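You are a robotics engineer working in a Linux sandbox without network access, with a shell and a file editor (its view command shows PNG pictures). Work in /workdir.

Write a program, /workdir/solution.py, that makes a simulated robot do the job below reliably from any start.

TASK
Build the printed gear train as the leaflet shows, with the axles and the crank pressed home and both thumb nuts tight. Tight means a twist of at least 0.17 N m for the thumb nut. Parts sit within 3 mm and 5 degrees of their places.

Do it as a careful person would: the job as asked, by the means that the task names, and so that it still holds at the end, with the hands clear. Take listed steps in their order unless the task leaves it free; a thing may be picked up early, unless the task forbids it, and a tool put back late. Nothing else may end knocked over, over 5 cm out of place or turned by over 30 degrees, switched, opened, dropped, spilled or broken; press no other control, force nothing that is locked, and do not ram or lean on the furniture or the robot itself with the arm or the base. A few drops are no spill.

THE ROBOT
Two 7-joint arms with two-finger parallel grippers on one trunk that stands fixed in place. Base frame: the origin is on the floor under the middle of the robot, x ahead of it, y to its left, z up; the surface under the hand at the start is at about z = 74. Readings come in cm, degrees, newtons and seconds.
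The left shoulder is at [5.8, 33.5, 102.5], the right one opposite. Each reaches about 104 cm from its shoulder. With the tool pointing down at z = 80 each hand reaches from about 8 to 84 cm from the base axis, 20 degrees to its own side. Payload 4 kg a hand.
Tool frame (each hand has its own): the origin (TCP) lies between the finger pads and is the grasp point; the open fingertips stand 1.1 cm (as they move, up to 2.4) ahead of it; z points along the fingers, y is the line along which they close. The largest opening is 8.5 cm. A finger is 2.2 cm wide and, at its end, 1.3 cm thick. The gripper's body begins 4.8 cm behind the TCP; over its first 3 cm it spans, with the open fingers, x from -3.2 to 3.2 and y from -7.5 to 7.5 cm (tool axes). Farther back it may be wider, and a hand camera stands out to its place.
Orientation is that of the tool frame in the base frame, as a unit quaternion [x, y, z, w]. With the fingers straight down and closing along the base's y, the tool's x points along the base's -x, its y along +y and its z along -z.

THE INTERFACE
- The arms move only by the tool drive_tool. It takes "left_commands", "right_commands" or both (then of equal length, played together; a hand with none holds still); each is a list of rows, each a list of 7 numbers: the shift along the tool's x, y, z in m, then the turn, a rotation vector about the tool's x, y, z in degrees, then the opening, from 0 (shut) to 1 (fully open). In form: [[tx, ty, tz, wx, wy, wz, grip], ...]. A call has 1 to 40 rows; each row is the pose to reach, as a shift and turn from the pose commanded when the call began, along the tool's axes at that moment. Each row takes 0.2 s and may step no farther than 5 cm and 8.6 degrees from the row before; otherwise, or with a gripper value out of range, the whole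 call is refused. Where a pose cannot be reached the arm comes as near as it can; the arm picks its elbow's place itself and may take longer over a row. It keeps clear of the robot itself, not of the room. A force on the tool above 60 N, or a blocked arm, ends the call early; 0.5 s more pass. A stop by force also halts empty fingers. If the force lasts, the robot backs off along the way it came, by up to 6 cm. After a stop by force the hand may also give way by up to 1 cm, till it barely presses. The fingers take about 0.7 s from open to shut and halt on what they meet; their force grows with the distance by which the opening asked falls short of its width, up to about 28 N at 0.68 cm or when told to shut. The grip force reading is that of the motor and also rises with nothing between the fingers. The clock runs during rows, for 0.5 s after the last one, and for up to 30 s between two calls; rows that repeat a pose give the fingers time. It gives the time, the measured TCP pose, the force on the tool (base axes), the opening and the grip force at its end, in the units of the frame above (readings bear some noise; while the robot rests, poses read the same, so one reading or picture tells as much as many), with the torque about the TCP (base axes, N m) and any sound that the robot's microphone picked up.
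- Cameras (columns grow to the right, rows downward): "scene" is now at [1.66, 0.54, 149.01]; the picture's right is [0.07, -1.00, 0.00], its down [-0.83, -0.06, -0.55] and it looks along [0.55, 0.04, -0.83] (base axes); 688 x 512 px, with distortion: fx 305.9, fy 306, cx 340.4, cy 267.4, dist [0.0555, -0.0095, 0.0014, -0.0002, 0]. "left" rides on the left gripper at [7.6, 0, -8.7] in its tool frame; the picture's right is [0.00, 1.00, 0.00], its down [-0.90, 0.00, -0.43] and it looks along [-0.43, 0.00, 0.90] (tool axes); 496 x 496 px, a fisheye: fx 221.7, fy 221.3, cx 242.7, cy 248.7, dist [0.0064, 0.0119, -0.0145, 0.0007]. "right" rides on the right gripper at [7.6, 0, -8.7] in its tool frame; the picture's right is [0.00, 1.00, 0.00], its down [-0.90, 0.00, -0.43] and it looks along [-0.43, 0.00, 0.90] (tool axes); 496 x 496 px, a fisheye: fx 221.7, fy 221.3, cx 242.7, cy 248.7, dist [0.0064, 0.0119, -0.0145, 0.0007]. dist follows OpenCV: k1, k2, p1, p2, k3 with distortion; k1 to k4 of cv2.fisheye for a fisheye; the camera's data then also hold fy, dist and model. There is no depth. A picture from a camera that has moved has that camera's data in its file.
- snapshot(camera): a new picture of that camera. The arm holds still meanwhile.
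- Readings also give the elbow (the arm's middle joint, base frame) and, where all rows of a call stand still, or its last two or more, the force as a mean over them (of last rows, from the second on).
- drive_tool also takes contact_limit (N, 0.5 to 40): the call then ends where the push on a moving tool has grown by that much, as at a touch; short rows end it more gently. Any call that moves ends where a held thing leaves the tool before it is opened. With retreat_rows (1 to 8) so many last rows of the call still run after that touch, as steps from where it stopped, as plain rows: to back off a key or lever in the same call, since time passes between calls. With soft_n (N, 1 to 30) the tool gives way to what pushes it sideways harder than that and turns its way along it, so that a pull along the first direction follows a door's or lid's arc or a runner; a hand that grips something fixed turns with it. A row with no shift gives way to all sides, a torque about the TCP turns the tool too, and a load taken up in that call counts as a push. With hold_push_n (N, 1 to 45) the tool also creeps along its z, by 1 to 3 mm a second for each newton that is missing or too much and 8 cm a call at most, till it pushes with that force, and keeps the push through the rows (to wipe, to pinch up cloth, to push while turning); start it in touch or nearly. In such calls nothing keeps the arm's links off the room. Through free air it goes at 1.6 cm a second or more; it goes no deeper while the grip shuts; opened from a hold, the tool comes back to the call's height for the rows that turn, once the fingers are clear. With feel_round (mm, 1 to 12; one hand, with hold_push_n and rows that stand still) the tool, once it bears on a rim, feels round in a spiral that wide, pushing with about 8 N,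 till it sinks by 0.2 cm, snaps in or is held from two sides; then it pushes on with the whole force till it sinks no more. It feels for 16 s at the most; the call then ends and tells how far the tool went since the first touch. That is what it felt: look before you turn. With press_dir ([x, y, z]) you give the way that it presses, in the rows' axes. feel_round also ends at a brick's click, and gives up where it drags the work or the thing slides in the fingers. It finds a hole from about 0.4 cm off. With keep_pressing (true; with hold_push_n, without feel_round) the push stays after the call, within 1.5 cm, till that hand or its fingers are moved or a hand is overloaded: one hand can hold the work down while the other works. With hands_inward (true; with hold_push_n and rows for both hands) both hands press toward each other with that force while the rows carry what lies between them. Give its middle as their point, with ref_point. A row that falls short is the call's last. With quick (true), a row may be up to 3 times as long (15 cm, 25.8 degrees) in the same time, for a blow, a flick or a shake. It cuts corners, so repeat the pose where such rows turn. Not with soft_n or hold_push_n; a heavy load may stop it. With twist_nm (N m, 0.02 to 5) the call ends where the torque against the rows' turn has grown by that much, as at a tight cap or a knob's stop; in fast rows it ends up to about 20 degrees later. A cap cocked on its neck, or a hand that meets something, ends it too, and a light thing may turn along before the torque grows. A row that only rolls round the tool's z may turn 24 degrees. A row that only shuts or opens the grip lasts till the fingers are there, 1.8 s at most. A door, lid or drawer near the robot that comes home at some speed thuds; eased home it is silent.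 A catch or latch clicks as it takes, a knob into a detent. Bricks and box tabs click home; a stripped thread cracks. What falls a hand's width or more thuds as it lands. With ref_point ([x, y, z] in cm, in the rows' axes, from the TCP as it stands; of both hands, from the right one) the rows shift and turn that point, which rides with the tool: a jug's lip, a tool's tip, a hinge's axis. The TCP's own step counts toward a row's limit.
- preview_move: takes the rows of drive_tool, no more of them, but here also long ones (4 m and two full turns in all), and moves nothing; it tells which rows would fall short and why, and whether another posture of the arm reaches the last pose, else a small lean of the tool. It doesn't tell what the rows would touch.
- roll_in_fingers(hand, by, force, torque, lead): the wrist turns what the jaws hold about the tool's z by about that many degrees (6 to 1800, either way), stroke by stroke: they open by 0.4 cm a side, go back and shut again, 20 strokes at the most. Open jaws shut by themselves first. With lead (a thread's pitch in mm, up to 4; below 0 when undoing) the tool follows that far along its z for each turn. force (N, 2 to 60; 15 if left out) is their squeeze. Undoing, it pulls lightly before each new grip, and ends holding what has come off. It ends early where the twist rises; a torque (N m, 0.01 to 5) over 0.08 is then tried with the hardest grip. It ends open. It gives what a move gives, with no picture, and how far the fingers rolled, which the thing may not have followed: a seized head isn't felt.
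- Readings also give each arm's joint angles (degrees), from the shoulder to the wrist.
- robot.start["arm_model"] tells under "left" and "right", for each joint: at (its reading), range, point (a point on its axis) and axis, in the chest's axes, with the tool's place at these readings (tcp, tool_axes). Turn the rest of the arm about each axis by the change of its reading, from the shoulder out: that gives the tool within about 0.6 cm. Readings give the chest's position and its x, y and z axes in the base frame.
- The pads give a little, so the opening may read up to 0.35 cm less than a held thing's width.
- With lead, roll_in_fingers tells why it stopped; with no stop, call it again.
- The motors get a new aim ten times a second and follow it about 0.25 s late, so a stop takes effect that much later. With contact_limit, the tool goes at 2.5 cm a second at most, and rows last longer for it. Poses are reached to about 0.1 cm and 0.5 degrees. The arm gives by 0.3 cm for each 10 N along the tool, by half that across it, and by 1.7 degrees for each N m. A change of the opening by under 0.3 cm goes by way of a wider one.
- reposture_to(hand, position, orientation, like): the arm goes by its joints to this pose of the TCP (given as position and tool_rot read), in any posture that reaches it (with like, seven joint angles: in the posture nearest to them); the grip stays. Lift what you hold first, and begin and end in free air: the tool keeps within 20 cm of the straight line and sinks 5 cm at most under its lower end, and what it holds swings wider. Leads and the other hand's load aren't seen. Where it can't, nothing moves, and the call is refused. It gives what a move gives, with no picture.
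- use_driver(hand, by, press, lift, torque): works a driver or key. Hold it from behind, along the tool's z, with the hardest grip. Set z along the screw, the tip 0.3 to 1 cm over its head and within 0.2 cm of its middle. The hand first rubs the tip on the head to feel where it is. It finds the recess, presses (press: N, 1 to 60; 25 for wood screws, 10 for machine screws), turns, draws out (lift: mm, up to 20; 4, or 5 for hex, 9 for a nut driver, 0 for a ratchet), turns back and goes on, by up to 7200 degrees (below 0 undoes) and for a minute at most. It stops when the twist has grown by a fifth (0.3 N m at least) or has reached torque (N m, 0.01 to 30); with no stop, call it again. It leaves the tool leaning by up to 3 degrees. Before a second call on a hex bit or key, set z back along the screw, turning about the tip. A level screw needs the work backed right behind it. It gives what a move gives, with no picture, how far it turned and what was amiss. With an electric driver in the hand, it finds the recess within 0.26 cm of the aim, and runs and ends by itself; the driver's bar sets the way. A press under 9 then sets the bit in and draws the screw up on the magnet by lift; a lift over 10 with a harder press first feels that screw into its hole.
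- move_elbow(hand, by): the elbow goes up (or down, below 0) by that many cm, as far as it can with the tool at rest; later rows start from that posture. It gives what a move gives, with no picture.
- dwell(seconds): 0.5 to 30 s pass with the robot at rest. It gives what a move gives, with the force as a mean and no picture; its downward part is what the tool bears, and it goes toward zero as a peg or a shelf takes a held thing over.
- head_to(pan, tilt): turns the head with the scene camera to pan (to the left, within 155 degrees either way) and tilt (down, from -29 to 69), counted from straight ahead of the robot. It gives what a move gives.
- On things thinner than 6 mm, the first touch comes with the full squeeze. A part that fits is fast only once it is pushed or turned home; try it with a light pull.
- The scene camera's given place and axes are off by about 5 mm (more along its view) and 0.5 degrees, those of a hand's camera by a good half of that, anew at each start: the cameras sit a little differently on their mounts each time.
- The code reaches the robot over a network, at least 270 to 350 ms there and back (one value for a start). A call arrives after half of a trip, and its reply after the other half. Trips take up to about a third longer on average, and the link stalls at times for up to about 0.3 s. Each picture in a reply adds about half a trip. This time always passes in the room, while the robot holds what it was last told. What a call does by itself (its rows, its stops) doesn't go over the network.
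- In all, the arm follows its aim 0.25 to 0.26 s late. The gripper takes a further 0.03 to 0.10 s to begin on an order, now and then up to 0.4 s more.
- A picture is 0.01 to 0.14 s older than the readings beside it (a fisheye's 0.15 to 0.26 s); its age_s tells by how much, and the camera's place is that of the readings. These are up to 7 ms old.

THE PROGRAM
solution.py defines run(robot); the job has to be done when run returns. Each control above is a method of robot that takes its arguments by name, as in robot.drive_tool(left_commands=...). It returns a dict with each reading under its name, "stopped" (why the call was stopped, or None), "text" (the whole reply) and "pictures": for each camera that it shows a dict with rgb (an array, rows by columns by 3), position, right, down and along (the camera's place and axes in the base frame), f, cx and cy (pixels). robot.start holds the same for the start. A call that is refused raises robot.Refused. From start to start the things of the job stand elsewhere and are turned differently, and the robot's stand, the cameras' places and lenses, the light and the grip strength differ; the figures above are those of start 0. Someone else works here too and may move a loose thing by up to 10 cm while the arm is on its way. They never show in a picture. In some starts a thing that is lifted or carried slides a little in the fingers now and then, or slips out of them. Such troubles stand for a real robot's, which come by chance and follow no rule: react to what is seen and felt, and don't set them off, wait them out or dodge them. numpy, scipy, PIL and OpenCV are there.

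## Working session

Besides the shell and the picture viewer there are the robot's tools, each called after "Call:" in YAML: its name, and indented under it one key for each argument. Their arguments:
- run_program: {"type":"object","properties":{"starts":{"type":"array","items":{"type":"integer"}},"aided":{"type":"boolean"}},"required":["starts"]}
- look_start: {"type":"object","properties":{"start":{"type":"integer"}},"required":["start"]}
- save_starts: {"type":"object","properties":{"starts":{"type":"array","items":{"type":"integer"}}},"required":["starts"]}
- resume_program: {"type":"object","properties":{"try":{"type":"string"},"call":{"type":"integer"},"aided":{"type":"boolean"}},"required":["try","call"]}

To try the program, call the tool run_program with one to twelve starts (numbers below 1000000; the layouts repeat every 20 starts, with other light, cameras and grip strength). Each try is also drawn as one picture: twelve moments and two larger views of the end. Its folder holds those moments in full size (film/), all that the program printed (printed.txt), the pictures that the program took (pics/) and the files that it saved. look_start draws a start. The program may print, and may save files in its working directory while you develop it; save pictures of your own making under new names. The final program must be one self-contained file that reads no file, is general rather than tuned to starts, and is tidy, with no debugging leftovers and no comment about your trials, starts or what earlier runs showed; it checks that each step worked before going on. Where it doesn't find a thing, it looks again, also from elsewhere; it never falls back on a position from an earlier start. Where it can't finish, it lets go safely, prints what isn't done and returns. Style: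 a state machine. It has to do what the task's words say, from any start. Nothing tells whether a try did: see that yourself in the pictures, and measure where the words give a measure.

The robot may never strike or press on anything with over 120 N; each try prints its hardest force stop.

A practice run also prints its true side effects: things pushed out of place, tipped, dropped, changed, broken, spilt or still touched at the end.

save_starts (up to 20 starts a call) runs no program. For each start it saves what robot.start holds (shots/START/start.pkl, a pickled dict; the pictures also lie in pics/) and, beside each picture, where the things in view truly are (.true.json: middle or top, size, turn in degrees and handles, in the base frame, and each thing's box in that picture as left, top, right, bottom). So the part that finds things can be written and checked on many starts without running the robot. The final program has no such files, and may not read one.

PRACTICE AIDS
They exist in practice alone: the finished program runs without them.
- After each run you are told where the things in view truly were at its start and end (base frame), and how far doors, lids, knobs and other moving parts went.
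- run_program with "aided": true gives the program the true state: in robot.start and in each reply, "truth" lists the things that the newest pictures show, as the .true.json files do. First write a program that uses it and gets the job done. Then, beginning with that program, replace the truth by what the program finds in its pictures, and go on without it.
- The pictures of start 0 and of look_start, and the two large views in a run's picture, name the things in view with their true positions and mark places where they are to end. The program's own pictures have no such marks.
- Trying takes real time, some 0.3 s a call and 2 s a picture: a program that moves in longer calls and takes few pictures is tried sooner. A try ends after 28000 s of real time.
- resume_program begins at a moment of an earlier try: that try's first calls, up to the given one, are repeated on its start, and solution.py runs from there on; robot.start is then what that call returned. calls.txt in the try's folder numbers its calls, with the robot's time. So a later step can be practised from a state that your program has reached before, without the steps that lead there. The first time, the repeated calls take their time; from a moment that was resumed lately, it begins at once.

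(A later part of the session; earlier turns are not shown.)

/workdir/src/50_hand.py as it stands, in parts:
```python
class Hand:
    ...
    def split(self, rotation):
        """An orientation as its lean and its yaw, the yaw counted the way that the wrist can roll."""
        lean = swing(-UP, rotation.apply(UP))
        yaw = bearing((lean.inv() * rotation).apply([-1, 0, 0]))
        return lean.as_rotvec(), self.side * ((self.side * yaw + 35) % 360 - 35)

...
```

Call:
run_program:
  starts: [21,22,23,24,25,26,27,29,31,34,38,39]
  aided: true

```text
start 21: the program ran to its end; ended at 302 s after 177 calls; force stops 0; side effects: none; picture: runs/011_start21/film.png
truly, at the start (base frame, cm): gear train base middle [35.3, 7.8, 77.9], turned -79.0 degrees; bridge pillar middle [54.9, -20.2, 75.9], turned 15.0 degrees; bridge pillar middle [32.2, -16.4, 75.9], turned -46.0 degrees; drive pinion middle [30.2, 32.9, 77.0], turned -113.0 degrees; double gear middle [32.2, -25.1, 74.9], turned 144.0 degrees; double gear middle [52.8, 41.1, 74.9], turned 177.0 degrees; gear spacer middle [44.8, -28.0, 74.4], turned 0.0 degrees; double gear middle [44.9, -20.1, 74.9], turned -96.0 degrees; gear spacer middle [36.2, 26.1, 74.9], turned -1.0 degrees; output gear middle [45.1, 30.6, 74.5], turned 108.0 degrees; gear spacer middle [68.4, -14.6, 75.3], turned -104.0 degrees; gear bridge middle [53.0, 5.8, 75.9], turned -94.0 degrees; steel axle middle [48.8, 19.1, 77.4], turned 86.0 degrees; steel axle middle [48.5, 15.5, 77.4], turned 86.0 degrees; steel axle middle [48.3, 11.9, 77.4], turned 86.0 degrees; steel axle middle [48.1, 8.3, 77.4], turned 86.0 degrees
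truly, at the end (base frame, cm): gear train base middle [35.3, 7.8, 77.9], turned -79.0 degrees; bridge pillar middle [54.9, -20.2, 75.9], turned 15.0 degrees; bridge pillar middle [32.2, -16.3, 75.9], turned -45.0 degrees; drive pinion middle [30.2, 32.9, 77.0], turned -113.0 degrees; double gear middle [32.3, -25.1, 74.9], turned 144.0 degrees; double gear middle [52.5, 40.9, 74.9], turned 178.0 degrees; gear spacer middle [44.7, -27.9, 74.4], turned 0.0 degrees; double gear middle [44.9, -19.8, 74.9], turned -96.0 degrees; gear spacer middle [31.5, 27.4, 74.9], turned 5.0 degrees; output gear middle [37.5, 25.8, 74.5], turned 111.0 degrees; gear spacer middle [68.4, -14.6, 75.3], turned -104.0 degrees; gear bridge middle [52.9, 5.7, 75.9], turned -94.0 degrees; steel axle middle [48.8, 19.1, 77.4], turned 85.0 degrees; steel axle middle [48.5, 15.5, 77.4], turned 82.0 degrees; steel axle middle [48.3, 11.9, 77.4], turned 86.0 degrees; steel axle middle [48.1, 8.3, 77.4], turned 86.0 degrees
calib reach left 20 22
calib reach left 200 -22
calib reach left 200 0
double | output TROUBLE the left hand was stopped on its way: stopped in row 4 (left hand): the held thing left the tool; the commanded pose is now the measured one at [41.07 23.8  85.24] -> ([37.5, 25.8, 74.5], 0) | gear bridge | axle | axle TROUBLE the left hand was stopped on its way: stopped in row 9 (left hand): the held thing left the tool; the commanded pose is now the measured one at [48.58 15.6  90.01] -> ([48.5, 15.5, 77.4], 0) | pillar | double | spacer | double

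start 22: the program ran to its end; ended at 368 s after 199 calls; force stops 0; side effects: none; picture: runs/011_start22/film.png
truly, at the start (base frame, cm): gear train base middle [41.1, -8.4, 77.9], turned -90.0 degrees; bridge pillar middle [36.2, -25.1, 75.9], turned 172.0 degrees; bridge pillar middle [62.6, -25.0, 75.9], turned -162.0 degrees; drive pinion middle [33.4, -7.4, 77.0], turned 96.0 degrees; double gear middle [32.9, -43.6, 74.9], turned -169.0 degrees; double gear middle [57.1, 12.3, 74.9], turned -66.0 degrees; gear spacer middle [53.5, -36.2, 74.4], turned 178.0 degrees; double gear middle [44.8, -33.4, 74.9], turned 166.0 degrees; gear spacer middle [31.8, -14.8, 74.9], turned 83.0 degrees; output gear middle [68.3, 9.1, 74.5], turned -169.0 degrees; gear spacer middle [43.4, -44.0, 75.3], turned -112.0 degrees; gear bridge middle [58.9, -12.0, 75.9], turned -90.0 degrees; steel axle middle [53.8, 1.0, 77.4], turned 90.0 degrees; steel axle middle [53.8, -2.6, 77.4], turned 90.0 degrees; steel axle middle [53.8, -6.2, 77.4], turned 90.0 degrees; steel axle middle [53.8, -9.8, 77.4], turned 90.0 degrees
truly, at the end (base frame, cm): gear train base middle [41.1, -8.4, 77.9], turned -90.0 degrees; bridge pillar middle [36.2, -25.1, 75.9], turned 172.0 degrees; bridge pillar middle [62.6, -25.0, 75.9], turned -162.0 degrees; drive pinion middle [33.4, -7.4, 77.0], turned 96.0 degrees; double gear middle [33.0, -43.6, 74.9], turned -168.0 degrees; double gear middle [57.1, 12.3, 74.9], turned -65.0 degrees; gear spacer middle [53.5, -36.2, 74.4], turned 178.0 degrees; double gear middle [44.8, -33.4, 74.9], turned 166.0 degrees; gear spacer middle [31.9, -14.8, 74.9], turned 83.0 degrees; output gear middle [68.3, 9.1, 74.5], turned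 -169.0 degrees; gear spacer middle [43.5, -44.1, 75.3], turned -112.0 degrees; gear bridge middle [58.6, -12.0, 75.9], turned -90.0 degrees; steel axle middle [53.8, 1.0, 77.4], turned 103.0 degrees; steel axle middle [53.8, -2.9, 77.4], turned 90.0 degrees; steel axle middle [53.8, -6.5, 77.4], turned 90.0 degrees; steel axle middle [53.8, -10.1, 77.4], turned 90.0 degrees
calib reach right 200 -22
double | axle | pinion | double | spacer | double | spacer | spacer | gear bridge moved1 [-0.3 -0.2  0. ] | axle TROUBLE the right hand cannot reach its goal at [53.7  -4.41 85.95] -> ([53.8, -2.9, 77.4], 0)

start 23: the program ran to its end; ended at 398 s after 229 calls; force stops 0; side effects: none; picture: runs/011_start23/film.png
truly, at the start (base frame, cm): gear train base middle [35.7, 9.0, 77.9], turned -89.0 degrees; bridge pillar middle [54.1, -14.6, 75.9], turned 173.0 degrees; bridge pillar middle [50.3, -11.3, 75.9], turned -137.0 degrees; drive pinion middle [44.2, 32.8, 77.0], turned 114.0 degrees; double gear middle [35.7, -17.0, 74.9], turned 51.0 degrees; double gear middle [33.6, 27.7, 74.9], turned 106.0 degrees; gear spacer middle [60.8, -20.4, 74.4], turned -76.0 degrees; double gear middle [34.1, -25.6, 74.9], turned 79.0 degrees; gear spacer middle [27.8, 13.5, 74.9], turned 1.0 degrees; output gear middle [41.9, 42.9, 74.5], turned -161.0 degrees; gear spacer middle [29.5, -14.3, 75.3], turned -98.0 degrees; gear bridge middle [54.4, 10.9, 75.9], turned -91.0 degrees; steel axle middle [49.5, 24.0, 77.4], turned 89.0 degrees; steel axle middle [49.4, 20.4, 77.4], turned 89.0 degrees; steel axle middle [49.4, 16.8, 77.4], turned 89.0 degrees; steel axle middle [49.4, 13.2, 77.4], turned 89.0 degrees
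truly, at the end (base frame, cm): gear train base middle [35.7, 9.0, 77.9], turned -89.0 degrees; bridge pillar middle [54.1, -14.6, 75.9], turned 173.0 degrees; bridge pillar middle [50.3, -11.2, 75.9], turned -138.0 degrees; drive pinion middle [44.2, 32.7, 77.0], turned 114.0 degrees; double gear middle [35.6, -16.9, 74.9], turned 51.0 degrees; double gear middle [33.6, 27.7, 74.9], turned 106.0 degrees; gear spacer middle [60.8, -20.4, 74.4], turned -76.0 degrees; double gear middle [34.0, -25.6, 74.9], turned 80.0 degrees; gear spacer middle [27.9, 13.5, 74.9], turned 1.0 degrees; output gear middle [41.9, 43.0, 74.5], turned -161.0 degrees; gear spacer middle [29.6, -14.3, 75.3], turned -98.0 degrees; gear bridge middle [54.3, 11.0, 75.9], turned -91.0 degrees; steel axle middle [49.4, 24.0, 77.4], turned 89.0 degrees; steel axle middle [49.3, 20.3, 77.4], turned 89.0 degrees; steel axle middle [49.3, 16.8, 77.4], turned 90.0 degrees; steel axle middle [49.3, 13.2, 77.4], turned 90.0 degrees
pinion | spacer | output | gear bridge | axle | axle | pillar | pillar | double | double | spacer

start 24: the program ran to its end; ended at 335 s after 197 calls; force stops 0; side effects: none; picture: runs/011_start24/film.png
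truly, at the start (base frame, cm): gear train base middle [36.6, 18.9, 77.9], turned -83.0 degrees; bridge pillar middle [54.1, -10.4, 74.8], turned -178.0 degrees; bridge pillar middle [56.3, -20.5, 75.9], turned -111.0 degrees; drive pinion middle [51.2, 36.8, 77.0], turned -48.0 degrees; double gear middle [35.4, -11.0, 74.9], turned -142.0 degrees; double gear middle [52.8, 44.6, 74.9], turned -141.0 degrees; gear spacer middle [29.9, -0.3, 74.4], turned 4.0 degrees; double gear middle [45.7, -20.7, 74.9], turned -91.0 degrees; gear spacer middle [60.9, 26.0, 74.9], turned 66.0 degrees; output gear middle [34.8, 41.2, 74.5], turned -24.0 degrees; gear spacer middle [37.9, -2.6, 75.3], turned -167.0 degrees; gear bridge middle [54.5, 8.7, 75.9], turned -90.0 degrees; steel axle middle [49.3, 21.7, 77.4], turned 90.0 degrees; steel axle middle [49.3, 18.1, 77.4], turned 90.0 degrees; steel axle middle [49.4, 14.5, 77.4], turned 90.0 degrees; steel axle middle [49.4, 10.9, 77.4], turned 90.0 degrees
truly, at the end (base frame, cm): gear train base middle [36.6, 18.9, 77.9], turned -83.0 degrees; bridge pillar middle [54.1, -10.4, 74.8], turned -178.0 degrees; bridge pillar middle [56.3, -20.5, 75.9], turned -111.0 degrees; drive pinion middle [51.1, 36.8, 77.0], turned -48.0 degrees; double gear middle [28.8, -4.2, 74.9], turned -102.0 degrees; double gear middle [52.9, 44.3, 74.9], turned -141.0 degrees; gear spacer middle [30.1, -0.3, 74.4], turned 4.0 degrees; double gear middle [45.6, -20.5, 74.9], turned -91.0 degrees; gear spacer middle [60.9, 26.0, 74.9], turned 66.0 degrees; output gear middle [34.8, 41.3, 74.5], turned -24.0 degrees; gear spacer middle [48.1, -11.0, 74.8], turned -88.0 degrees; gear bridge middle [54.5, 8.9, 75.9], turned -90.0 degrees; steel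 axle middle [49.3, 21.7, 77.4], turned 91.0 degrees; steel axle middle [49.2, 18.1, 77.4], turned 91.0 degrees; steel axle middle [49.3, 14.5, 77.4], turned 90.0 degrees; steel axle middle [49.3, 10.9, 77.4], turned 90.0 degrees
calib reach left 200 -22
pinion | double | output | gear bridge | axle | axle | double TROUBLE the right hand was stopped on its way: stopped in row 6 (right hand): the held thing left the tool; the commanded pose is now the measured one at [35.79 -4.47 86.53] -> ([28.8, -4.1, 74.9], 0) | spacer | double | spacer bump

start 25: the program ran to its end; ended at 386 s after 213 calls; force stops 0; side effects: none; picture: runs/011_start25/film.png
truly, at the start (base frame, cm): gear train base middle [43.1, 5.9, 77.9], turned -98.0 degrees; bridge pillar middle [61.2, -19.4, 75.9], turned 176.0 degrees; bridge pillar middle [31.8, 5.3, 75.9], turned -109.0 degrees; drive pinion middle [64.1, 16.8, 77.0], turned 137.0 degrees; double gear middle [35.8, 24.9, 74.9], turned -177.0 degrees; double gear middle [51.0, 34.9, 74.9], turned -140.0 degrees; gear spacer middle [32.9, -11.6, 74.4], turned 57.0 degrees; double gear middle [53.8, -17.2, 74.9], turned -132.0 degrees; gear spacer middle [34.2, 32.1, 74.9], turned -141.0 degrees; output gear middle [59.6, 31.2, 74.5], turned -83.0 degrees; gear spacer middle [38.1, -17.4, 75.3], turned 2.0 degrees; gear bridge middle [58.9, 8.0, 75.9], turned -90.0 degrees; steel axle middle [53.8, 21.0, 77.4], turned 90.0 degrees; steel axle middle [53.8, 17.4, 77.4], turned 90.0 degrees; steel axle middle [53.8, 13.8, 77.4], turned 90.0 degrees; steel axle middle [53.8, 10.2, 77.4], turned 90.0 degrees
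truly, at the end (base frame, cm): gear train base middle [43.1, 5.9, 77.9], turned -98.0 degrees; bridge pillar middle [61.2, -19.4, 75.9], turned 176.0 degrees; bridge pillar middle [31.7, 5.2, 75.9], turned -108.0 degrees; drive pinion middle [64.1, 16.8, 77.0], turned 137.0 degrees; double gear middle [35.8, 24.7, 74.9], turned -176.0 degrees; double gear middle [51.1, 34.8, 74.9], turned -140.0 degrees; gear spacer middle [32.7, -11.5, 74.4], turned 57.0 degrees; double gear middle [53.8, -17.3, 74.9], turned -132.0 degrees; gear spacer middle [34.3, 32.3, 74.9], turned -141.0 degrees; output gear middle [59.6, 31.2, 74.5], turned -83.0 degrees; gear spacer middle [38.2, -17.4, 75.3], turned 2.0 degrees; gear bridge middle [58.9, 7.8, 75.9], turned -90.0 degrees; steel axle middle [53.7, 20.9, 77.4], turned 90.0 degrees; steel axle middle [53.8, 17.4, 77.4], turned 90.0 degrees; steel axle middle [53.7, 13.7, 77.4], turned 90.0 degrees; steel axle middle [53.8, 10.1, 77.4], turned 90.0 degrees
pillar | double | double | spacer | gear bridge | axle | axle | spacer | double | spacer

start 26: the program crashed; ended at 45 s after 25 calls; force stops 0; side effects: none; picture: runs/011_start26/film.png
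truly, at the start (base frame, cm): gear train base middle [53.5, -11.9, 77.9], turned -96.0 degrees; bridge pillar middle [45.2, -14.0, 75.9], turned 72.0 degrees; bridge pillar middle [75.3, -4.4, 75.9], turned -130.0 degrees; drive pinion middle [43.3, -8.2, 77.0], turned 107.0 degrees; double gear middle [45.8, -34.3, 74.9], turned 162.0 degrees; double gear middle [47.7, 20.9, 74.9], turned 29.0 degrees; gear spacer middle [61.1, -35.8, 74.4], turned -61.0 degrees; double gear middle [48.9, -42.6, 74.9], turned 73.0 degrees; gear spacer middle [58.9, 6.2, 74.9], turned 124.0 degrees; output gear middle [63.3, 25.6, 74.5], turned -87.0 degrees; gear spacer middle [41.5, -46.8, 75.3], turned 157.0 degrees; gear bridge middle [69.8, -7.9, 75.9], turned -92.0 degrees; steel axle middle [65.0, 5.2, 77.4], turned 88.0 degrees; steel axle middle [64.9, 1.6, 77.4], turned 88.0 degrees; steel axle middle [64.8, -2.0, 77.4], turned 88.0 degrees; steel axle middle [64.7, -5.6, 77.4], turned 88.0 degrees
truly, at the end (base frame, cm): gear train base middle [53.5, -11.9, 77.9], turned -96.0 degrees; bridge pillar middle [45.2, -14.0, 75.9], turned 72.0 degrees; bridge pillar middle [75.3, -4.4, 75.9], turned -130.0 degrees; drive pinion middle [43.3, -8.2, 77.0], turned 107.0 degrees; double gear middle [45.8, -34.3, 74.9], turned 162.0 degrees; double gear middle [47.7, 20.9, 74.9], turned 29.0 degrees; gear spacer middle [61.1, -35.8, 74.4], turned -61.0 degrees; double gear middle [48.9, -42.6, 74.9], turned 73.0 degrees; gear spacer middle [58.9, 6.2, 74.9], turned 124.0 degrees; output gear middle [63.3, 25.6, 74.5], turned -87.0 degrees; gear spacer middle [41.5, -46.8, 75.3], turned 157.0 degrees; gear bridge middle [69.8, -7.9, 75.9], turned -92.0 degrees; steel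 axle middle [65.0, 5.2, 77.4], turned 88.0 degrees; steel axle middle [64.9, 1.6, 77.4], turned 88.0 degrees; steel axle middle [64.8, -2.0, 77.4], turned 88.0 degrees; steel axle middle [64.7, -5.6, 77.4], turned 88.0 degrees
Traceback (most recent call last):
  File "solution.py", line 213, in run
    for xy in ((base[0]+12,s*32),(base[0]+12,s*10),(43,s*10)): a.travel([*xy,100],facing(s*15,15),90); look(a,'survey')
                                                               ~~~~~~~~^^^^^^^^^^^^^^^^^^^^^^^^^^^^^^
  File "solution.py", line 164, in travel
    stopped = self.play(poses)
  File "solution.py", line 126, in play
    raise OutOfReach(f"the {self.name} hand cannot reach its goal")
<run_path>.OutOfReach: the right hand cannot reach its goal

start 27: the program ran to its end; ended at 389 s after 222 calls; force stops 0; side effects: gt yellow on the floor; picture: runs/011_start27/film.png
truly, at the start (base frame, cm): gear train base middle [47.6, 1.3, 77.9], turned -83.0 degrees; bridge pillar middle [37.2, 1.9, 75.9], turned -24.0 degrees; bridge pillar middle [38.9, -9.3, 75.9], turned -114.0 degrees; drive pinion middle [58.2, 21.2, 77.0], turned 90.0 degrees; double gear middle [43.0, -20.1, 74.9], turned -37.0 degrees; double gear middle [42.3, 34.4, 74.9], turned -41.0 degrees; gear spacer middle [71.5, -31.7, 74.4], turned -27.0 degrees; double gear middle [54.5, -25.4, 74.9], turned -167.0 degrees; gear spacer middle [47.8, 18.1, 74.9], turned -107.0 degrees; output gear middle [43.9, 25.3, 74.5], turned 154.0 degrees; gear spacer middle [37.0, -5.4, 75.3], turned 177.0 degrees; gear bridge middle [63.4, -3.0, 75.9], turned -90.0 degrees; steel axle middle [58.2, 10.0, 77.4], turned 90.0 degrees; steel axle middle [58.3, 6.4, 77.4],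 turned 90.0 degrees; steel axle middle [58.3, 2.8, 77.4], turned 90.0 degrees; steel axle middle [58.3, -0.8, 77.4], turned 90.0 degrees
truly, at the end (base frame, cm): gear train base middle [47.6, 1.3, 77.9], turned -83.0 degrees; bridge pillar middle [37.1, 1.9, 75.9], turned -24.0 degrees; bridge pillar middle [38.7, -9.3, 75.9], turned -114.0 degrees; drive pinion middle [58.1, 21.0, 77.0], turned 81.0 degrees; double gear middle [18.4, -20.8, 0.9], turned 121.0 degrees; double gear middle [42.3, 34.4, 74.9], turned -41.0 degrees; gear spacer middle [71.5, -31.7, 74.4], turned -27.0 degrees; double gear middle [54.5, -25.5, 74.9], turned -166.0 degrees; gear spacer middle [47.8, 18.1, 74.9], turned -107.0 degrees; output gear middle [43.9, 25.3, 74.5], turned 154.0 degrees; gear spacer middle [37.0, -5.4, 75.3], turned 177.0 degrees; gear bridge middle [63.5, -2.8, 75.9], turned -90.0 degrees; steel axle middle [58.1, 10.0, 77.4], turned 90.0 degrees; steel axle middle [58.1, 6.5, 77.4], turned 90.0 degrees; steel axle middle [58.2, 2.8, 77.4], turned 90.0 degrees; steel axle middle [58.2, -0.8, 77.4], turned 90.0 degrees
pillar | pinion | double | output | axle | axle | pillar | double TROUBLE the right hand was stopped on its way: stopped in row 7 (right hand): the held thing left the tool; the commanded pose is now the measured one at [ 42.88 -20.13  86.69] -> ([54.5, -25.4, 74.9], 0) | double | spacer | gear bridge

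start 29: the program ran to its end; ended at 372 s after 213 calls; force stops 0; side effects: none; picture: runs/011_start29/film.png
truly, at the start (base frame, cm): gear train base middle [36.9, -1.4, 77.9], turned -91.0 degrees; bridge pillar middle [66.0, -9.5, 75.9], turned 26.0 degrees; bridge pillar middle [60.7, -28.2, 75.9], turned -94.0 degrees; drive pinion middle [36.3, 24.5, 77.0], turned -124.0 degrees; double gear middle [37.9, -25.8, 74.9], turned -59.0 degrees; double gear middle [39.1, 32.7, 74.9], turned 122.0 degrees; gear spacer middle [43.7, -34.0, 74.4], turned -58.0 degrees; double gear middle [50.3, -24.7, 74.9], turned -171.0 degrees; gear spacer middle [36.0, 17.5, 74.9], turned -168.0 degrees; output gear middle [57.7, 29.1, 74.5], turned -68.0 degrees; gear spacer middle [48.3, -34.2, 75.3], turned 125.0 degrees; gear bridge middle [59.2, -1.4, 75.9], turned -89.0 degrees; steel axle middle [53.9, 11.5, 77.4], turned 91.0 degrees; steel axle middle [54.0, 7.9, 77.4], turned 91.0 degrees; steel axle middle [54.0, 4.3, 77.4], turned 91.0 degrees; steel axle middle [54.1, 0.7, 77.4], turned 91.0 degrees
truly, at the end (base frame, cm): gear train base middle [36.9, -1.4, 77.9], turned -91.0 degrees; bridge pillar middle [66.0, -9.5, 75.9], turned 26.0 degrees; bridge pillar middle [60.7, -28.2, 75.9], turned -94.0 degrees; drive pinion middle [36.4, 24.4, 77.0], turned -123.0 degrees; double gear middle [37.8, -25.8, 74.9], turned -58.0 degrees; double gear middle [34.1, 31.2, 74.9], turned 122.0 degrees; gear spacer middle [43.5, -34.1, 74.4], turned -58.0 degrees; double gear middle [50.4, -24.5, 74.9], turned -171.0 degrees; gear spacer middle [36.0, 17.5, 74.9], turned -168.0 degrees; output gear middle [57.8, 29.0, 74.5], turned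 -68.0 degrees; gear spacer middle [48.3, -34.2, 75.3], turned 124.0 degrees; gear bridge middle [59.1, -1.8, 75.9], turned -90.0 degrees; steel axle middle [54.0, 11.2, 77.4], turned 90.0 degrees; steel axle middle [54.1, 7.6, 77.4], turned 102.0 degrees; steel axle middle [54.1, 4.0, 77.4], turned 90.0 degrees; steel axle middle [54.1, 0.4, 77.4], turned 91.0 degrees
pinion | double slide [-0.04 -0.03  9.07  0.  ] [-27.13  -2.25   9.02   0.  ] [ 0.34 -0.28  9.38  0.  ] | output | axle | axle | double | spacer | double | spacer | gear bridge moved1 [-0.2 -0.2  0. ]

start 31: the program ran to its end; ended at 274 s after 163 calls; force stops 0; side effects: none; picture: runs/011_start31/film.png
truly, at the start (base frame, cm): gear train base middle [36.0, -7.0, 77.9], turned -90.0 degrees; bridge pillar middle [46.5, -27.2, 75.9], turned 84.0 degrees; bridge pillar middle [43.0, -25.0, 75.9], turned -111.0 degrees; drive pinion middle [59.3, 16.5, 77.0], turned -161.0 degrees; double gear middle [33.9, -27.5, 74.9], turned 104.0 degrees; double gear middle [33.0, 15.6, 74.9], turned -61.0 degrees; gear spacer middle [54.3, -39.9, 74.4], turned 47.0 degrees; double gear middle [30.2, -36.1, 74.9], turned -170.0 degrees; gear spacer middle [28.9, 4.1, 74.9], turned -111.0 degrees; output gear middle [39.8, 28.1, 74.5], turned -2.0 degrees; gear spacer middle [43.3, -14.2, 75.3], turned -146.0 degrees; gear bridge middle [53.9, -7.0, 75.9], turned -90.0 degrees; steel axle middle [48.8, 6.0, 77.4], turned 90.0 degrees; steel axle middle [48.8, 2.4, 77.4], turned 90.0 degrees; steel axle middle [48.8, -1.2, 77.4], turned 90.0 degrees; steel axle middle [48.8, -4.8, 77.4], turned 90.0 degrees
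truly, at the end (base frame, cm): gear train base middle [36.0, -7.0, 77.9], turned -90.0 degrees; bridge pillar middle [46.5, -27.2, 75.9], turned 86.0 degrees; bridge pillar middle [43.0, -25.0, 75.9], turned -111.0 degrees; drive pinion middle [59.3, 16.5, 77.0], turned -161.0 degrees; double gear middle [33.8, -27.7, 74.9], turned 105.0 degrees; double gear middle [33.1, 15.8, 74.9], turned -61.0 degrees; gear spacer middle [54.3, -39.9, 74.4], turned 47.0 degrees; double gear middle [30.2, -36.1, 74.9], turned -170.0 degrees; gear spacer middle [28.9, 4.1, 74.9], turned -111.0 degrees; output gear middle [39.4, 27.9, 74.5], turned -2.0 degrees; gear spacer middle [43.3, -14.2, 75.3], turned -146.0 degrees; gear bridge middle [53.8, -6.7, 75.9], turned -90.0 degrees; steel axle middle [48.7, 6.1, 77.4], turned 90.0 degrees; steel axle middle [48.8, 2.5, 77.4], turned 90.0 degrees; steel axle middle [48.7, -1.2, 77.4], turned 90.0 degrees; steel axle middle [48.7, -4.8, 77.4], turned 90.0 degrees
double | output | axle | axle | pillar | double | gear bridge

start 34: the program ran to its end; ended at 408 s after 246 calls; force stops 0; side effects: none; picture: runs/011_start34/film.png
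truly, at the start (base frame, cm): gear train base middle [46.6, -0.7, 77.9], turned -89.0 degrees; bridge pillar middle [62.6, -16.8, 75.9], turned 170.0 degrees; bridge pillar middle [61.7, -21.0, 75.9], turned 103.0 degrees; drive pinion middle [45.2, 42.0, 77.0], turned -57.0 degrees; double gear middle [40.4, -21.9, 74.9], turned -122.0 degrees; double gear middle [48.6, 24.4, 74.9], turned 6.0 degrees; gear spacer middle [72.1, -12.7, 74.4], turned 67.0 degrees; double gear middle [53.5, -28.1, 74.9], turned -128.0 degrees; gear spacer middle [42.8, 24.8, 74.9], turned 178.0 degrees; output gear middle [60.1, 28.0, 74.5], turned -69.0 degrees; gear spacer middle [57.0, -18.5, 75.3], turned 37.0 degrees; gear bridge middle [63.9, 3.0, 75.9], turned -90.0 degrees; steel axle middle [58.8, 16.0, 77.4], turned 90.0 degrees; steel axle middle [58.8, 12.4, 77.4], turned 90.0 degrees; steel axle middle [58.8, 8.8, 77.4], turned 90.0 degrees; steel axle middle [58.8, 5.2, 77.4], turned 90.0 degrees
truly, at the end (base frame, cm): gear train base middle [46.6, -0.7, 77.9], turned -89.0 degrees; bridge pillar middle [62.6, -16.8, 75.9], turned 171.0 degrees; bridge pillar middle [61.8, -21.0, 75.9], turned 103.0 degrees; drive pinion middle [45.3, 42.2, 77.0], turned -57.0 degrees; double gear middle [40.5, -21.9, 74.9], turned -123.0 degrees; double gear middle [48.5, 24.5, 74.9], turned 6.0 degrees; gear spacer middle [72.1, -12.7, 74.4], turned 67.0 degrees; double gear middle [47.5, -28.9, 74.9], turned -130.0 degrees; gear spacer middle [42.8, 24.7, 74.9], turned 178.0 degrees; output gear middle [60.0, 28.0, 74.5], turned -69.0 degrees; gear spacer middle [57.0, -18.6, 75.3], turned 37.0 degrees; gear bridge middle [63.9, 2.9, 75.9], turned -90.0 degrees; steel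 axle middle [58.8, 16.0, 77.4], turned 90.0 degrees; steel axle middle [58.8, 12.4, 77.4], turned 90.0 degrees; steel axle middle [58.8, 8.8, 77.4], turned 90.0 degrees; steel axle middle [58.8, 5.2, 77.4], turned 90.0 degrees
pinion | double | spacer | output | gear bridge | axle | axle | pillar | pillar | double | double slide [-0.06  0.16  9.16  0.  ] [-13.46   0.03   9.1    0.  ] [0.14 0.   9.19 0.  ] | spacer

start 38: the program ran to its end; ended at 405 s after 230 calls; force stops 0; side effects: none; picture: runs/011_start38/film.png
truly, at the start (base frame, cm): gear train base middle [46.6, 0.2, 77.9], turned -99.0 degrees; bridge pillar middle [39.1, -27.3, 75.9], turned -40.0 degrees; bridge pillar middle [72.7, -3.2, 75.9], turned -91.0 degrees; drive pinion middle [42.7, 21.1, 77.0], turned -69.0 degrees; double gear middle [46.7, -25.2, 74.9], turned -77.0 degrees; double gear middle [57.5, 33.7, 74.9], turned 117.0 degrees; gear spacer middle [68.6, -20.7, 74.4], turned -126.0 degrees; double gear middle [54.9, -31.1, 74.9], turned -160.0 degrees; gear spacer middle [52.1, 19.3, 74.9], turned 12.0 degrees; output gear middle [61.2, 21.5, 74.5], turned 126.0 degrees; gear spacer middle [62.4, -22.2, 75.3], turned -31.0 degrees; gear bridge middle [63.9, -2.0, 75.9], turned -90.0 degrees; steel axle middle [58.8, 11.0, 77.4], turned 90.0 degrees; steel axle middle [58.8, 7.4, 77.4], turned 90.0 degrees; steel axle middle [58.8, 3.8, 77.4], turned 90.0 degrees; steel axle middle [58.8, 0.2, 77.4], turned 90.0 degrees
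truly, at the end (base frame, cm): gear train base middle [46.6, 0.2, 77.9], turned -99.0 degrees; bridge pillar middle [39.0, -27.3, 75.9], turned -40.0 degrees; bridge pillar middle [72.7, -3.2, 75.9], turned -91.0 degrees; drive pinion middle [42.7, 21.0, 77.0], turned -69.0 degrees; double gear middle [46.9, -25.2, 74.9], turned -77.0 degrees; double gear middle [57.5, 33.7, 74.9], turned 118.0 degrees; gear spacer middle [68.6, -20.7, 74.4], turned -126.0 degrees; double gear middle [54.8, -31.1, 74.9], turned -161.0 degrees; gear spacer middle [52.2, 19.2, 74.9], turned 11.0 degrees; output gear middle [61.2, 21.7, 74.5], turned 126.0 degrees; gear spacer middle [62.4, -22.3, 75.3], turned -30.0 degrees; gear bridge middle [63.8, -2.0, 75.9], turned -90.0 degrees; steel axle middle [58.8, 10.4, 78.4], turned 104.0 degrees; steel axle middle [58.7, 7.5, 77.4], turned 90.0 degrees; steel axle middle [58.7, 3.8, 77.4], turned 90.0 degrees; steel axle middle [58.7, 0.2, 77.4], turned 90.0 degrees
pinion | double | spacer | output | axle | axle | pillar | double | double | spacer | gear bridge

start 39: the program ran to its end; ended at 355 s after 212 calls; force stops 0; side effects: none; picture: runs/011_start39/film.png
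truly, at the start (base frame, cm): gear train base middle [52.7, -1.4, 77.9], turned -78.0 degrees; bridge pillar middle [63.3, -32.0, 75.9], turned -170.0 degrees; bridge pillar middle [65.2, -16.7, 74.8], turned 178.0 degrees; drive pinion middle [73.6, 25.8, 77.0], turned 154.0 degrees; double gear middle [51.7, -21.8, 74.9], turned -90.0 degrees; double gear middle [45.6, 19.0, 74.9], turned 106.0 degrees; gear spacer middle [59.0, -20.5, 74.4], turned 177.0 degrees; double gear middle [64.9, -26.1, 74.9], turned -15.0 degrees; gear spacer middle [53.1, 31.5, 74.9], turned -109.0 degrees; output gear middle [55.7, 20.5, 74.5], turned -102.0 degrees; gear spacer middle [67.8, -33.3, 75.3], turned -137.0 degrees; gear bridge middle [71.3, 2.5, 75.9], turned -95.0 degrees; steel axle middle [67.4, 15.9, 77.4], turned 85.0 degrees; steel axle middle [67.1, 12.3, 77.4], turned 85.0 degrees; steel axle middle [66.7, 8.7, 77.4], turned 85.0 degrees; steel axle middle [66.4, 5.1, 77.4], turned 85.0 degrees
truly, at the end (base frame, cm): gear train base middle [52.7, -1.4, 77.9], turned -78.0 degrees; bridge pillar middle [63.3, -32.0, 75.9], turned -167.0 degrees; bridge pillar middle [65.2, -16.7, 74.8], turned 178.0 degrees; drive pinion middle [73.6, 25.8, 77.0], turned 154.0 degrees; double gear middle [51.8, -21.8, 74.9], turned -90.0 degrees; double gear middle [45.6, 19.0, 74.9], turned 106.0 degrees; gear spacer middle [59.0, -20.5, 74.4], turned 159.0 degrees; double gear middle [65.0, -26.0, 74.9], turned -16.0 degrees; gear spacer middle [53.1, 31.6, 74.9], turned -109.0 degrees; output gear middle [55.8, 20.6, 74.5], turned -102.0 degrees; gear spacer middle [67.7, -33.3, 75.3], turned -137.0 degrees; gear bridge middle [71.3, 2.5, 75.9], turned -95.0 degrees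; steel axle middle [67.4, 15.8, 77.4], turned 80.0 degrees; steel axle middle [67.1, 12.3, 77.4], turned 80.0 degrees; steel axle middle [66.7, 8.7, 77.4], turned 85.0 degrees; steel axle middle [66.4, 5.1, 77.4], turned 85.0 degrees
double | spacer | output | axle | axle | pillar | double | spacer | double | spacer
```

```bash
cd /workdir; ls runs runs/011_start21; du -sh runs; df -h . | tail -1
```

```text
runs:
002_start1
003_start1
004_start0
005_start0
006_start0
007_start0
008_start0
009_start0
010_start17
010_start6
010_start8
011_start21
011_start22
011_start23
011_start24
011_start25
011_start26
011_start27
011_start29
011_start31
011_start34
011_start38
011_start39

runs/011_start21:
calls.txt
film
film.png
log.txt
pics
printed.txt
shots.pks
solution.py
850M	runs
/dev/vda        252G  2.3G   79G   3% /
```

```bash
cd /workdir; for s in 21 24 27; do echo "== $s"; grep -n -B7 -A1 "left the tool" runs/011_start$s/log.txt | sed 's/  */ /g' | cut -c1-230; done; echo; for s in 21 22 23 24 25 27 29 31 34 38 39; do echo -n "$s: "; grep slide runs/011_start$s/log.txt | python3 -c "
import sys,re,numpy as np
for l in sys.stdin:
    a=np.array([[float(x) for x in m.split()] for m in re.findall(r'\[([^\]]*)\]',l)]); print(l.split()[2][:4],np.abs(a).max(0).round(2).tolist(),end=' ')
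print()"; done
```

```text
== 21
74- 97.9 l 8 [45.13 30.66 82.88] F [ 1.4 -0.7 -0.7] w 6.73 q7 20.4 
75- 97.9 snap 22 left over output
76- 102.3 l 15 {'contact_limit': 5} [45.12 30.48 76.22] F [-0.4 -0.5 0.3] w 6.73 q7 16.8 
77- 104.0 l 2 [45.13 30.5 76.25] F [0. 1. 0.9] w 5.41 q7 16.8 
78- 104.0 snap 23 left grip output
79- 107.3 l 9 [44.94 30.65 85.42] F [ 0.4 0.5 -0.6] w 5.41 q7 21.3 
80- 107.3 snap 24 left lift output
81: 109.3 l 7 [41.07 23.8 85.24] F [ 0.5 -1.1 1.7] w 0.0 q7 7.7 stopped in row 4 (left hand): the held thing left the tool; the commanded pose is now the measured one 
82- 109.3 snap 25 left trouble output
--
119- 168.2 l 3 [48.49 22.97 86. ] F [-0.1 0.4 -0.1] w 2.14 q7 18.1 
120- 168.2 snap 38 left top axle
121- 171.2 l 8 [48.39 15.43 83.53] F [-0.1 -0.4 -0.4] w 2.14 q7 10.8 
122- 171.2 snap 39 left over axle
123- 174.0 l 7 {'contact_limit': 5} [48.6 15.58 80.66] F [-0.3 0.1 -1.2] w 2.14 q7 10.0 
124- 175.6 l 2 [48.6 15.58 80.68] F [ 0.5 0.2 -1.1] w 0.81 q7 10.4 
125- 175.6 snap 40 left grip axle
126: 178.7 l 9 [48.58 15.6 90.01] F [ 0.5 -0.2 -0.5] w 0.0 q7 14.9 stopped in row 9 (left hand): the held thing left the tool; the commanded pose is now the measured one 
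127- 178.7 snap 41 left trouble axle
== 24
171- 255.7 r 13 {'contact_limit': 5} [ 35.44 -11.09 77.44] F [-0.7 -0.2 0. ] w 4.29 q7 47.2 
172- 257.1 r 2 [ 35.45 -11.08 77.48] F [ 0.9 -0.9 0.7] w 2.97 q7 47.3 
173- 257.1 snap 55 right grip double
174- 260.2 r 9 [ 35.39 -11.08 86.76] F [-0.4 -0.2 0.5] w 2.97 q7 50.0 
175- 260.2 snap 56 right lift double
176- 263.1 r 8 [36.48 11.92 86.86] F [ 0.1 0.2 -0.6] w 2.97 q7 31.0 
177- 263.1 snap 57 right carry double
178: 265.5 r 8 [35.79 -4.47 86.53] F [-0.1 0.9 0.2] w 0.01 q7 42.1 stopped in row 6 (right hand): the held thing left the tool; the commanded pose is now the measured one 
179- 265.5 snap 58 right trouble double
== 27
185- 282.5 r 12 [ 43.14 -27.76 85.99] F [ 0.3 -0.1 -0.4] w 4.28 q7 83.1 
186- 282.5 snap 60 right top double
187- 285.5 r 8 [ 42.91 -20.09 83.06] F [ 0.4 -0.6 0. ] w 4.28 q7 71.3 
188- 285.5 snap 61 right over double
189- 289.6 r 13 {'contact_limit': 5} [ 42.95 -20.08 77.26] F [-0.3 0.1 -0.5] w 4.28 q7 70.9 
190- 291.2 r 2 [ 42.96 -20.08 77.29] F [ 1.3 0.2 -1. ] w 2.96 q7 70.9 
191- 291.2 snap 62 right grip double
192: 294.0 r 9 [ 42.88 -20.13 86.69] F [-1.5 0.1 -0.9] w 0.0 q7 71.3 stopped in row 7 (right hand): the held thing left the tool; the commanded pose is now the measured one 
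193- 294.0 snap 63 right trouble double

21: doub [0.09, 0.1, 0.04, 0.0] gear [0.07, 0.04, 0.05, 1.0] axle [0.07, 0.1, 0.09, 0.0] pill [0.04, 0.05, 0.07, 1.0] doub [0.08, 0.06, 0.06, 0.0] spac [0.04, 0.02, 0.07, 0.0] doub [0.04, 0.04, 0.03, 0.0] 
22: doub [0.08, 0.05, 0.02, 0.0] axle [0.05, 0.05, 0.03, 0.0] pini [0.04, 0.05, 0.04, 0.0] doub [0.06, 0.04, 0.03, 1.0] spac [0.06, 0.04, 0.07, 0.0] doub [0.06, 0.06, 0.02, 0.0] spac [0.07, 0.05, 0.04, 0.0] spac [0.1, 0.07, 0.09, 0.0] gear [0.05, 0.02, 0.06, 0.0] 
23: pini [0.08, 0.06, 0.04, 0.0] spac [0.06, 0.02, 0.02, 0.0] outp [0.06, 0.06, 0.03, 0.0] gear [0.04, 0.08, 0.06, 0.0] axle [0.08, 0.06, 0.04, 0.0] axle [0.1, 0.07, 0.07, 0.0] pill [0.1, 0.04, 0.02, 0.0] pill [0.05, 0.04, 0.05, 0.0] doub [0.06, 0.08, 0.06, 0.0] doub [0.03, 0.03, 0.06, 0.0] spac [0.08, 0.08, 0.07, 0.0] 
24: pini [0.06, 0.02, 0.04, 0.0] doub [0.12, 0.03, 0.04, 0.0] outp [0.02, 0.03, 0.04, 0.0] gear [0.08, 0.07, 0.05, 0.0] axle [0.04, 0.02, 0.05, 1.0] axle [0.06, 0.08, 0.05, 0.0] spac [0.07, 0.06, 0.02, 1.0] doub [0.06, 0.02, 0.1, 0.0] 
25: pill [0.06, 0.03, 0.03, 0.0] doub [0.06, 0.11, 0.07, 1.0] doub [0.11, 0.04, 0.04, 0.0] spac [0.07, 0.05, 0.06, 0.0] gear [0.06, 0.04, 0.06, 0.0] axle [0.07, 0.09, 0.04, 0.0] axle [0.05, 0.05, 0.04, 0.0] spac [0.08, 0.07, 0.09, 0.0] doub [0.06, 0.02, 0.04, 0.0] spac [0.08, 0.07, 0.09, 0.0] 
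27: pill [0.02, 0.11, 0.02, 0.0] pini [0.07, 0.06, 0.05, 1.0] doub [0.01, 0.09, 0.04, 1.0] outp [0.06, 0.06, 0.03, 0.0] axle [0.09, 0.02, 0.05, 0.0] axle [0.09, 0.05, 0.05, 0.0] pill [0.06, 0.03, 0.05, 0.0] doub [0.04, 0.03, 0.05, 1.0] spac [0.11, 0.05, 0.08, 0.0] gear [0.05, 0.11, 0.07, 0.0] 
29: pini [0.05, 0.05, 0.06, 0.0] doub [27.13, 2.25, 9.38, 0.0] outp [0.03, 0.07, 0.06, 0.0] axle [0.06, 0.08, 0.07, 1.0] axle [0.07, 0.1, 0.06, 0.0] doub [0.08, 0.07, 0.01, 0.0] spac [0.07, 0.05, 0.06, 1.0] doub [0.05, 0.03, 0.04, 0.0] spac [0.03, 0.07, 0.07, 0.0] gear [0.06, 0.1, 0.04, 0.0] 
31: doub [0.01, 0.07, 0.04, 0.0] outp [0.09, 0.09, 0.03, 0.0] axle [0.07, 0.08, 0.05, 1.0] axle [0.09, 0.06, 0.1, 1.0] pill [0.06, 0.07, 0.02, 0.0] doub [0.06, 0.06, 0.04, 0.0] gear [0.03, 0.1, 0.05, 0.0] 
34: pini [0.08, 0.06, 0.04, 0.0] doub [0.07, 0.07, 0.06, 0.0] spac [0.07, 0.05, 0.04, 1.0] outp [0.06, 0.03, 0.02, 0.0] gear [0.01, 0.06, 0.03, 0.0] axle [0.02, 0.02, 0.04, 0.0] axle [0.05, 0.11, 0.03, 1.0] pill [0.04, 0.05, 0.04, 0.0] pill [0.06, 0.08, 0.05, 0.0] doub [0.11, 0.07, 0.05, 0.0] doub [13.46, 0.16, 9.19, 0.0] spac [0.04, 0.04, 0.05, 0.0] 
38: pini [0.06, 0.07, 0.06, 0.0] doub [0.13, 0.06, 0.08, 1.0] spac [0.04, 0.08, 0.08, 0.0] outp [0.06, 0.06, 0.03, 0.0] axle [0.05, 0.06, 0.05, 1.0] axle [0.04, 0.08, 0.05, 0.0] pill [0.03, 0.09, 0.04, 0.0] doub [0.07, 0.07, 0.05, 0.0] doub [0.02, 0.05, 0.03, 0.0] spac [0.04, 0.05, 0.1, 0.0] gear [0.01, 0.03, 0.05, 0.0] 
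39: doub [0.08, 0.06, 0.03, 0.0] spac [0.03, 0.05, 0.04, 0.0] outp [0.02, 0.02, 0.03, 0.0] axle [0.05, 0.03, 0.06, 0.0] axle [0.05, 0.06, 0.05, 0.0] pill [0.06, 0.04, 0.07, 0.0] doub [0.02, 0.04, 0.04, 0.0] spac [0.13, 0.05, 0.12, 0.0] doub [0.05, 0.07, 0.04, 0.0] spac [0.13, 0.06, 0.04, 0.0] 
```

```bash
cd /workdir; for s in 21 22 24 26; do echo "== $s"; grep -h "out of reach" runs/011_start$s/log.txt | sed 's/  */ /g' | cut -c1-260; done; grep -B6 -A3 "contact_limit': 5.*changed" runs/011_start24/log.txt | sed 's/  */ /g' | cut -c1-200; grep -h heard runs/011*/log.txt | sed 's/  */ /g' | cut -c1-40,150-330 | head -20
```

```text
== 21
 16.5 l 5 [39.48 9.08 89.5 ] F [-0.3 -0.3 0. ] w 8.54 q7 50.5 ['left hand out of reach, approached as far as the arm can: row 3 (row 3: joint 1 at its end (1 is at the shoulder); short by 0.7 cm and 4.0 degrees)']
 23.9 l 16 [29.51 10.09 88.11] F [-1. -0.2 0.7] w 8.54 q7 -87.3 ['left hand out of reach, approached as far as the arm can: row 7 (row 7: joint 1 at its end (1 is at the shoulder); short by 0.5 cm and 3.0 degrees)']
 25.2 l 10 [29.26 9.03 88.14] F [ 0.2 0.3 -0.5] w 8.54 q7 -97.3 ['left hand out of reach, approached as far as the arm can: row 2 (row 2: joint 1 at its end (1 is at the shoulder); short by 0.3 cm and 1.0 degrees)']
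== 22
 59.2 r 16 [34.31 -9.34 88.03] F [-0.6 -1. -0.1] w 8.52 q7 -95.6 ['right hand out of reach, approached as far as the arm can: row 9 (row 9: joint 1 at its end (1 is at the shoulder); short by 0.9 cm and 6.0 degrees)']
 363.4 r 8 [53.7 -4.41 85.95] F [0.6 0.4 0.7] w 2.19 q7 15.1 ['right hand out of reach, approached as far as the arm can: row 2 (row 2: joint 1 at its end (1 is at the shoulder); short by 1.7 cm and 0.0 degrees)']
== 24
 25.3 l 16 [27.64 16.27 88.06] F [0.5 0.4 0.5] w 8.5 q7 -138.5 ['left hand out of reach, approached as far as the arm can: row 13 (row 13: joint 1 at its end (1 is at the shoulder); short by 0.3 cm and 2.0 degrees)']
== 26
 44.9 r 7 [ 65.49 -13.37 99.75] F [ 0.7 -1.4 0.3] w 8.54 q7 -175.4 ['right hand out of reach, approached as far as the arm can: row 5 (row 5: joint 7 at its end (1 is at the shoulder); short by 3.0 cm and 0.0 degrees)']
 318.7 r 2 [ 45.59 -20.67 77.29] F [-0.5 0. -0.3] w 4.1 q7 67.1 
 321.3 r 9 [ 45.56 -20.6 85.96] F [-0.6 -0.3 0.4] w 4.1 q7 69.1 
 323.1 r 5 [ 38.21 -10.22 86.12] F [ 0. -1. 0.8] w 2.94 q7 50.3 
 323.1 snap 71 right top spacer
 326.1 r 9 [ 48.04 -10.77 83.02] F [-0.1 -0.4 0. ] w 2.94 q7 58.4 
 326.1 snap 72 right over spacer
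 329.7 r 14 {'contact_limit': 5} [ 47.87 -10.97 78.14] F [-0.1 -1.2 0. ] w 2.94 q7 57.7 stopped in row 12 (right hand): the force on the tool changed by as much as was asked; the commanded pose now li
 334.5 r 20 [ 43.01 -31.81 100.02] F [-0.3 -0.8 1.5] w 2.94 q7 152.8 
```

```bash
cd /workdir; head -c 900 runs/011_start21/calls.txt; echo; head -40 runs/011_start21/log.txt | grep -v new | sed 's/  */ /g' | cut -c1-110; grep -v "new\|snap" runs/011_start26/log.txt | sed 's/  */ /g' | cut -c1-90
```

```text
1 1.9 s drive_tool
2 2.3 s snapshot
3 4.7 s drive_tool
4 5.1 s snapshot
5 6.7 s drive_tool
6 7.1 s snapshot
7 9.5 s drive_tool
8 9.9 s snapshot
9 11.5 s drive_tool
10 11.8 s snapshot
11 13.9 s drive_tool
12 14.2 s snapshot
13 16.5 s drive_tool
14 20.5 s drive_tool
15 20.9 s snapshot
16 23.9 s drive_tool
17 25.2 s drive_tool
18 30.8 s drive_tool
19 32.3 s drive_tool
20 32.6 s snapshot
21 35.1 s drive_tool
22 35.5 s snapshot
23 37.1 s drive_tool
24 37.5 s snapshot
25 40.0 s drive_tool
26 40.3 s snapshot
27 42.3 s drive_tool
28 42.7 s snapshot
29 47.0 s drive_tool
30 47.3 s snapshot
31 51.5 s drive_tool
32 51.9 s snapshot
33 54.0 s drive_tool
34 54.3 s snapshot
35 60.4 s drive_tool
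36 62.2 s drive_tool
37 65.9 s drive_tool
38 66.2 s snapshot
39 69.0 s drive_tool
40 69.3 s snapshot
41 72.9 s drive_tool
42 74.6 s drive_tool
43 74.9 s snapshot
44 77.8 s drive_tool
45 78.2 s snapshot
46 81.2 s 
 1.9 l 6 [42.93 31.98 99.92] F [-0.6 0.4 0.3] w 8.54 q7 105.0 
 1.9 snap 0 left survey
 4.7 r 7 [ 42.81 -32.14 100.04] F [-0.6 -0.3 -0.4] w 8.5 q7 152.7 
 4.7 snap 1 right survey
 6.7 l 3 [ 47.22 32.01 100.13] F [0.8 0. 0.3] w 8.54 q7 107.8 
 6.7 snap 2 left survey
 9.5 l 7 [ 47.36 10.28 100.2 ] F [-0.1 0.2 -0.5] w 8.54 q7 88.3 
 9.5 snap 3 left survey
 11.5 l 3 [ 42.85 10.19 100.05] F [-0.1 0.1 0.3] w 8.54 q7 83.2 
 11.5 snap 4 left survey
 13.9 l 5 [42.18 10.4 88.2 ] F [ 0. 0.1 -0.2] w 8.54 q7 79.7 
 13.9 snap 5 left calib
 16.5 l 5 [39.48 9.08 89.5 ] F [-0.3 -0.3 0. ] w 8.54 q7 50.5 ['left hand out of reach, approached as far as t
 20.5 l 16 [32.66 14.95 88.08] F [ 0.6 -0.4 0. ] w 8.54 q7 -17.7 
 20.5 snap 6 left calib
 23.9 l 16 [29.51 10.09 88.11] F [-1. -0.2 0.7] w 8.54 q7 -87.3 ['left hand out of reach, approached as far as
 25.2 l 10 [29.26 9.03 88.14] F [ 0.2 0.3 -0.5] w 8.54 q7 -97.3 ['left hand out of reach, approached as far as
 30.8 l 24 [ 43.13 32.13 100.21] F [-0.8 0. -1.2] w 8.54 q7 84.9 
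 32.3 r 3 [ 47.25 -32.05 99.93] F [ 1.2 -0.2 0. ] w 8.5 q7 146.8 
 32.3 snap 7 right survey
 35.1 r 7 [ 47.65 -10.04 99.91] F [-0.1 -0.1 -0.2] w 8.5 q7 107.5 
 35.1 snap 8 right survey
 37.1 r 3 [ 43.11 -10.06 99.91] F [-0.3 0. 0. ] w 8.5 q7 104.3 
 37.1 snap 9 right survey
 2.1 l 7 [ 43.12 32.02 100.19] F [ 0.4 0.2 -0.2] w 8.54 q7 151.9 
 5.2 r 6 [ 42.84 -31.89 100.06] F [0.2 0.1 0.5] w 8.54 q7 -175.6 
 8.0 l 7 [ 65.59 32.16 100.03] F [-0.6 0.2 -0.3] w 8.54 q7 146.2 
 10.7 l 7 [65.64 9.93 99.87] F [ 0. -0.2 0.5] w 8.54 q7 125.5 
 13.7 l 8 [42.88 9.87 99.95] F [ 0.1 0.6 -0.5] w 8.54 q7 106.9 
 17.0 l 9 [60.23 -9.45 88.06] F [ 0.1 -0.5 0.5] w 8.54 q7 114.3 
 19.4 l 5 [ 57.02 -10.63 89.91] F [-0.4 0.4 0.3] w 8.54 q7 94.1 
 24.0 l 16 [51.07 -4.6 87.97] F [0. 0.6 0.4] w 8.54 q7 25.3 
 28.5 l 16 [ 43.82 -15.36 88.05] F [-0.4 0.1 -0.4] w 8.54 q7 -80.5 
 30.9 l 5 [ 46.39 -14.41 87.93] F [ 0.3 -0.2 -0.4] w 8.54 q7 -63.8 
 37.2 l 25 [43.4 26.48 98.79] F [-0.9 -0.1 0.5] w 8.54 q7 120.6 
 39.1 l 5 [43.01 32.02 99.94] F [-0.1 -0.2 0.8] w 8.54 q7 153.9 
 41.6 r 8 [ 65.74 -31.96 99.95] F [-0.3 -0.7 0.2] w 8.54 q7 -166.6 
 44.9 r 7 [ 65.49 -13.37 99.75] F [ 0.7 -1.4 0.3] w 8.54 q7 -175.4 ['right hand out of rea
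```

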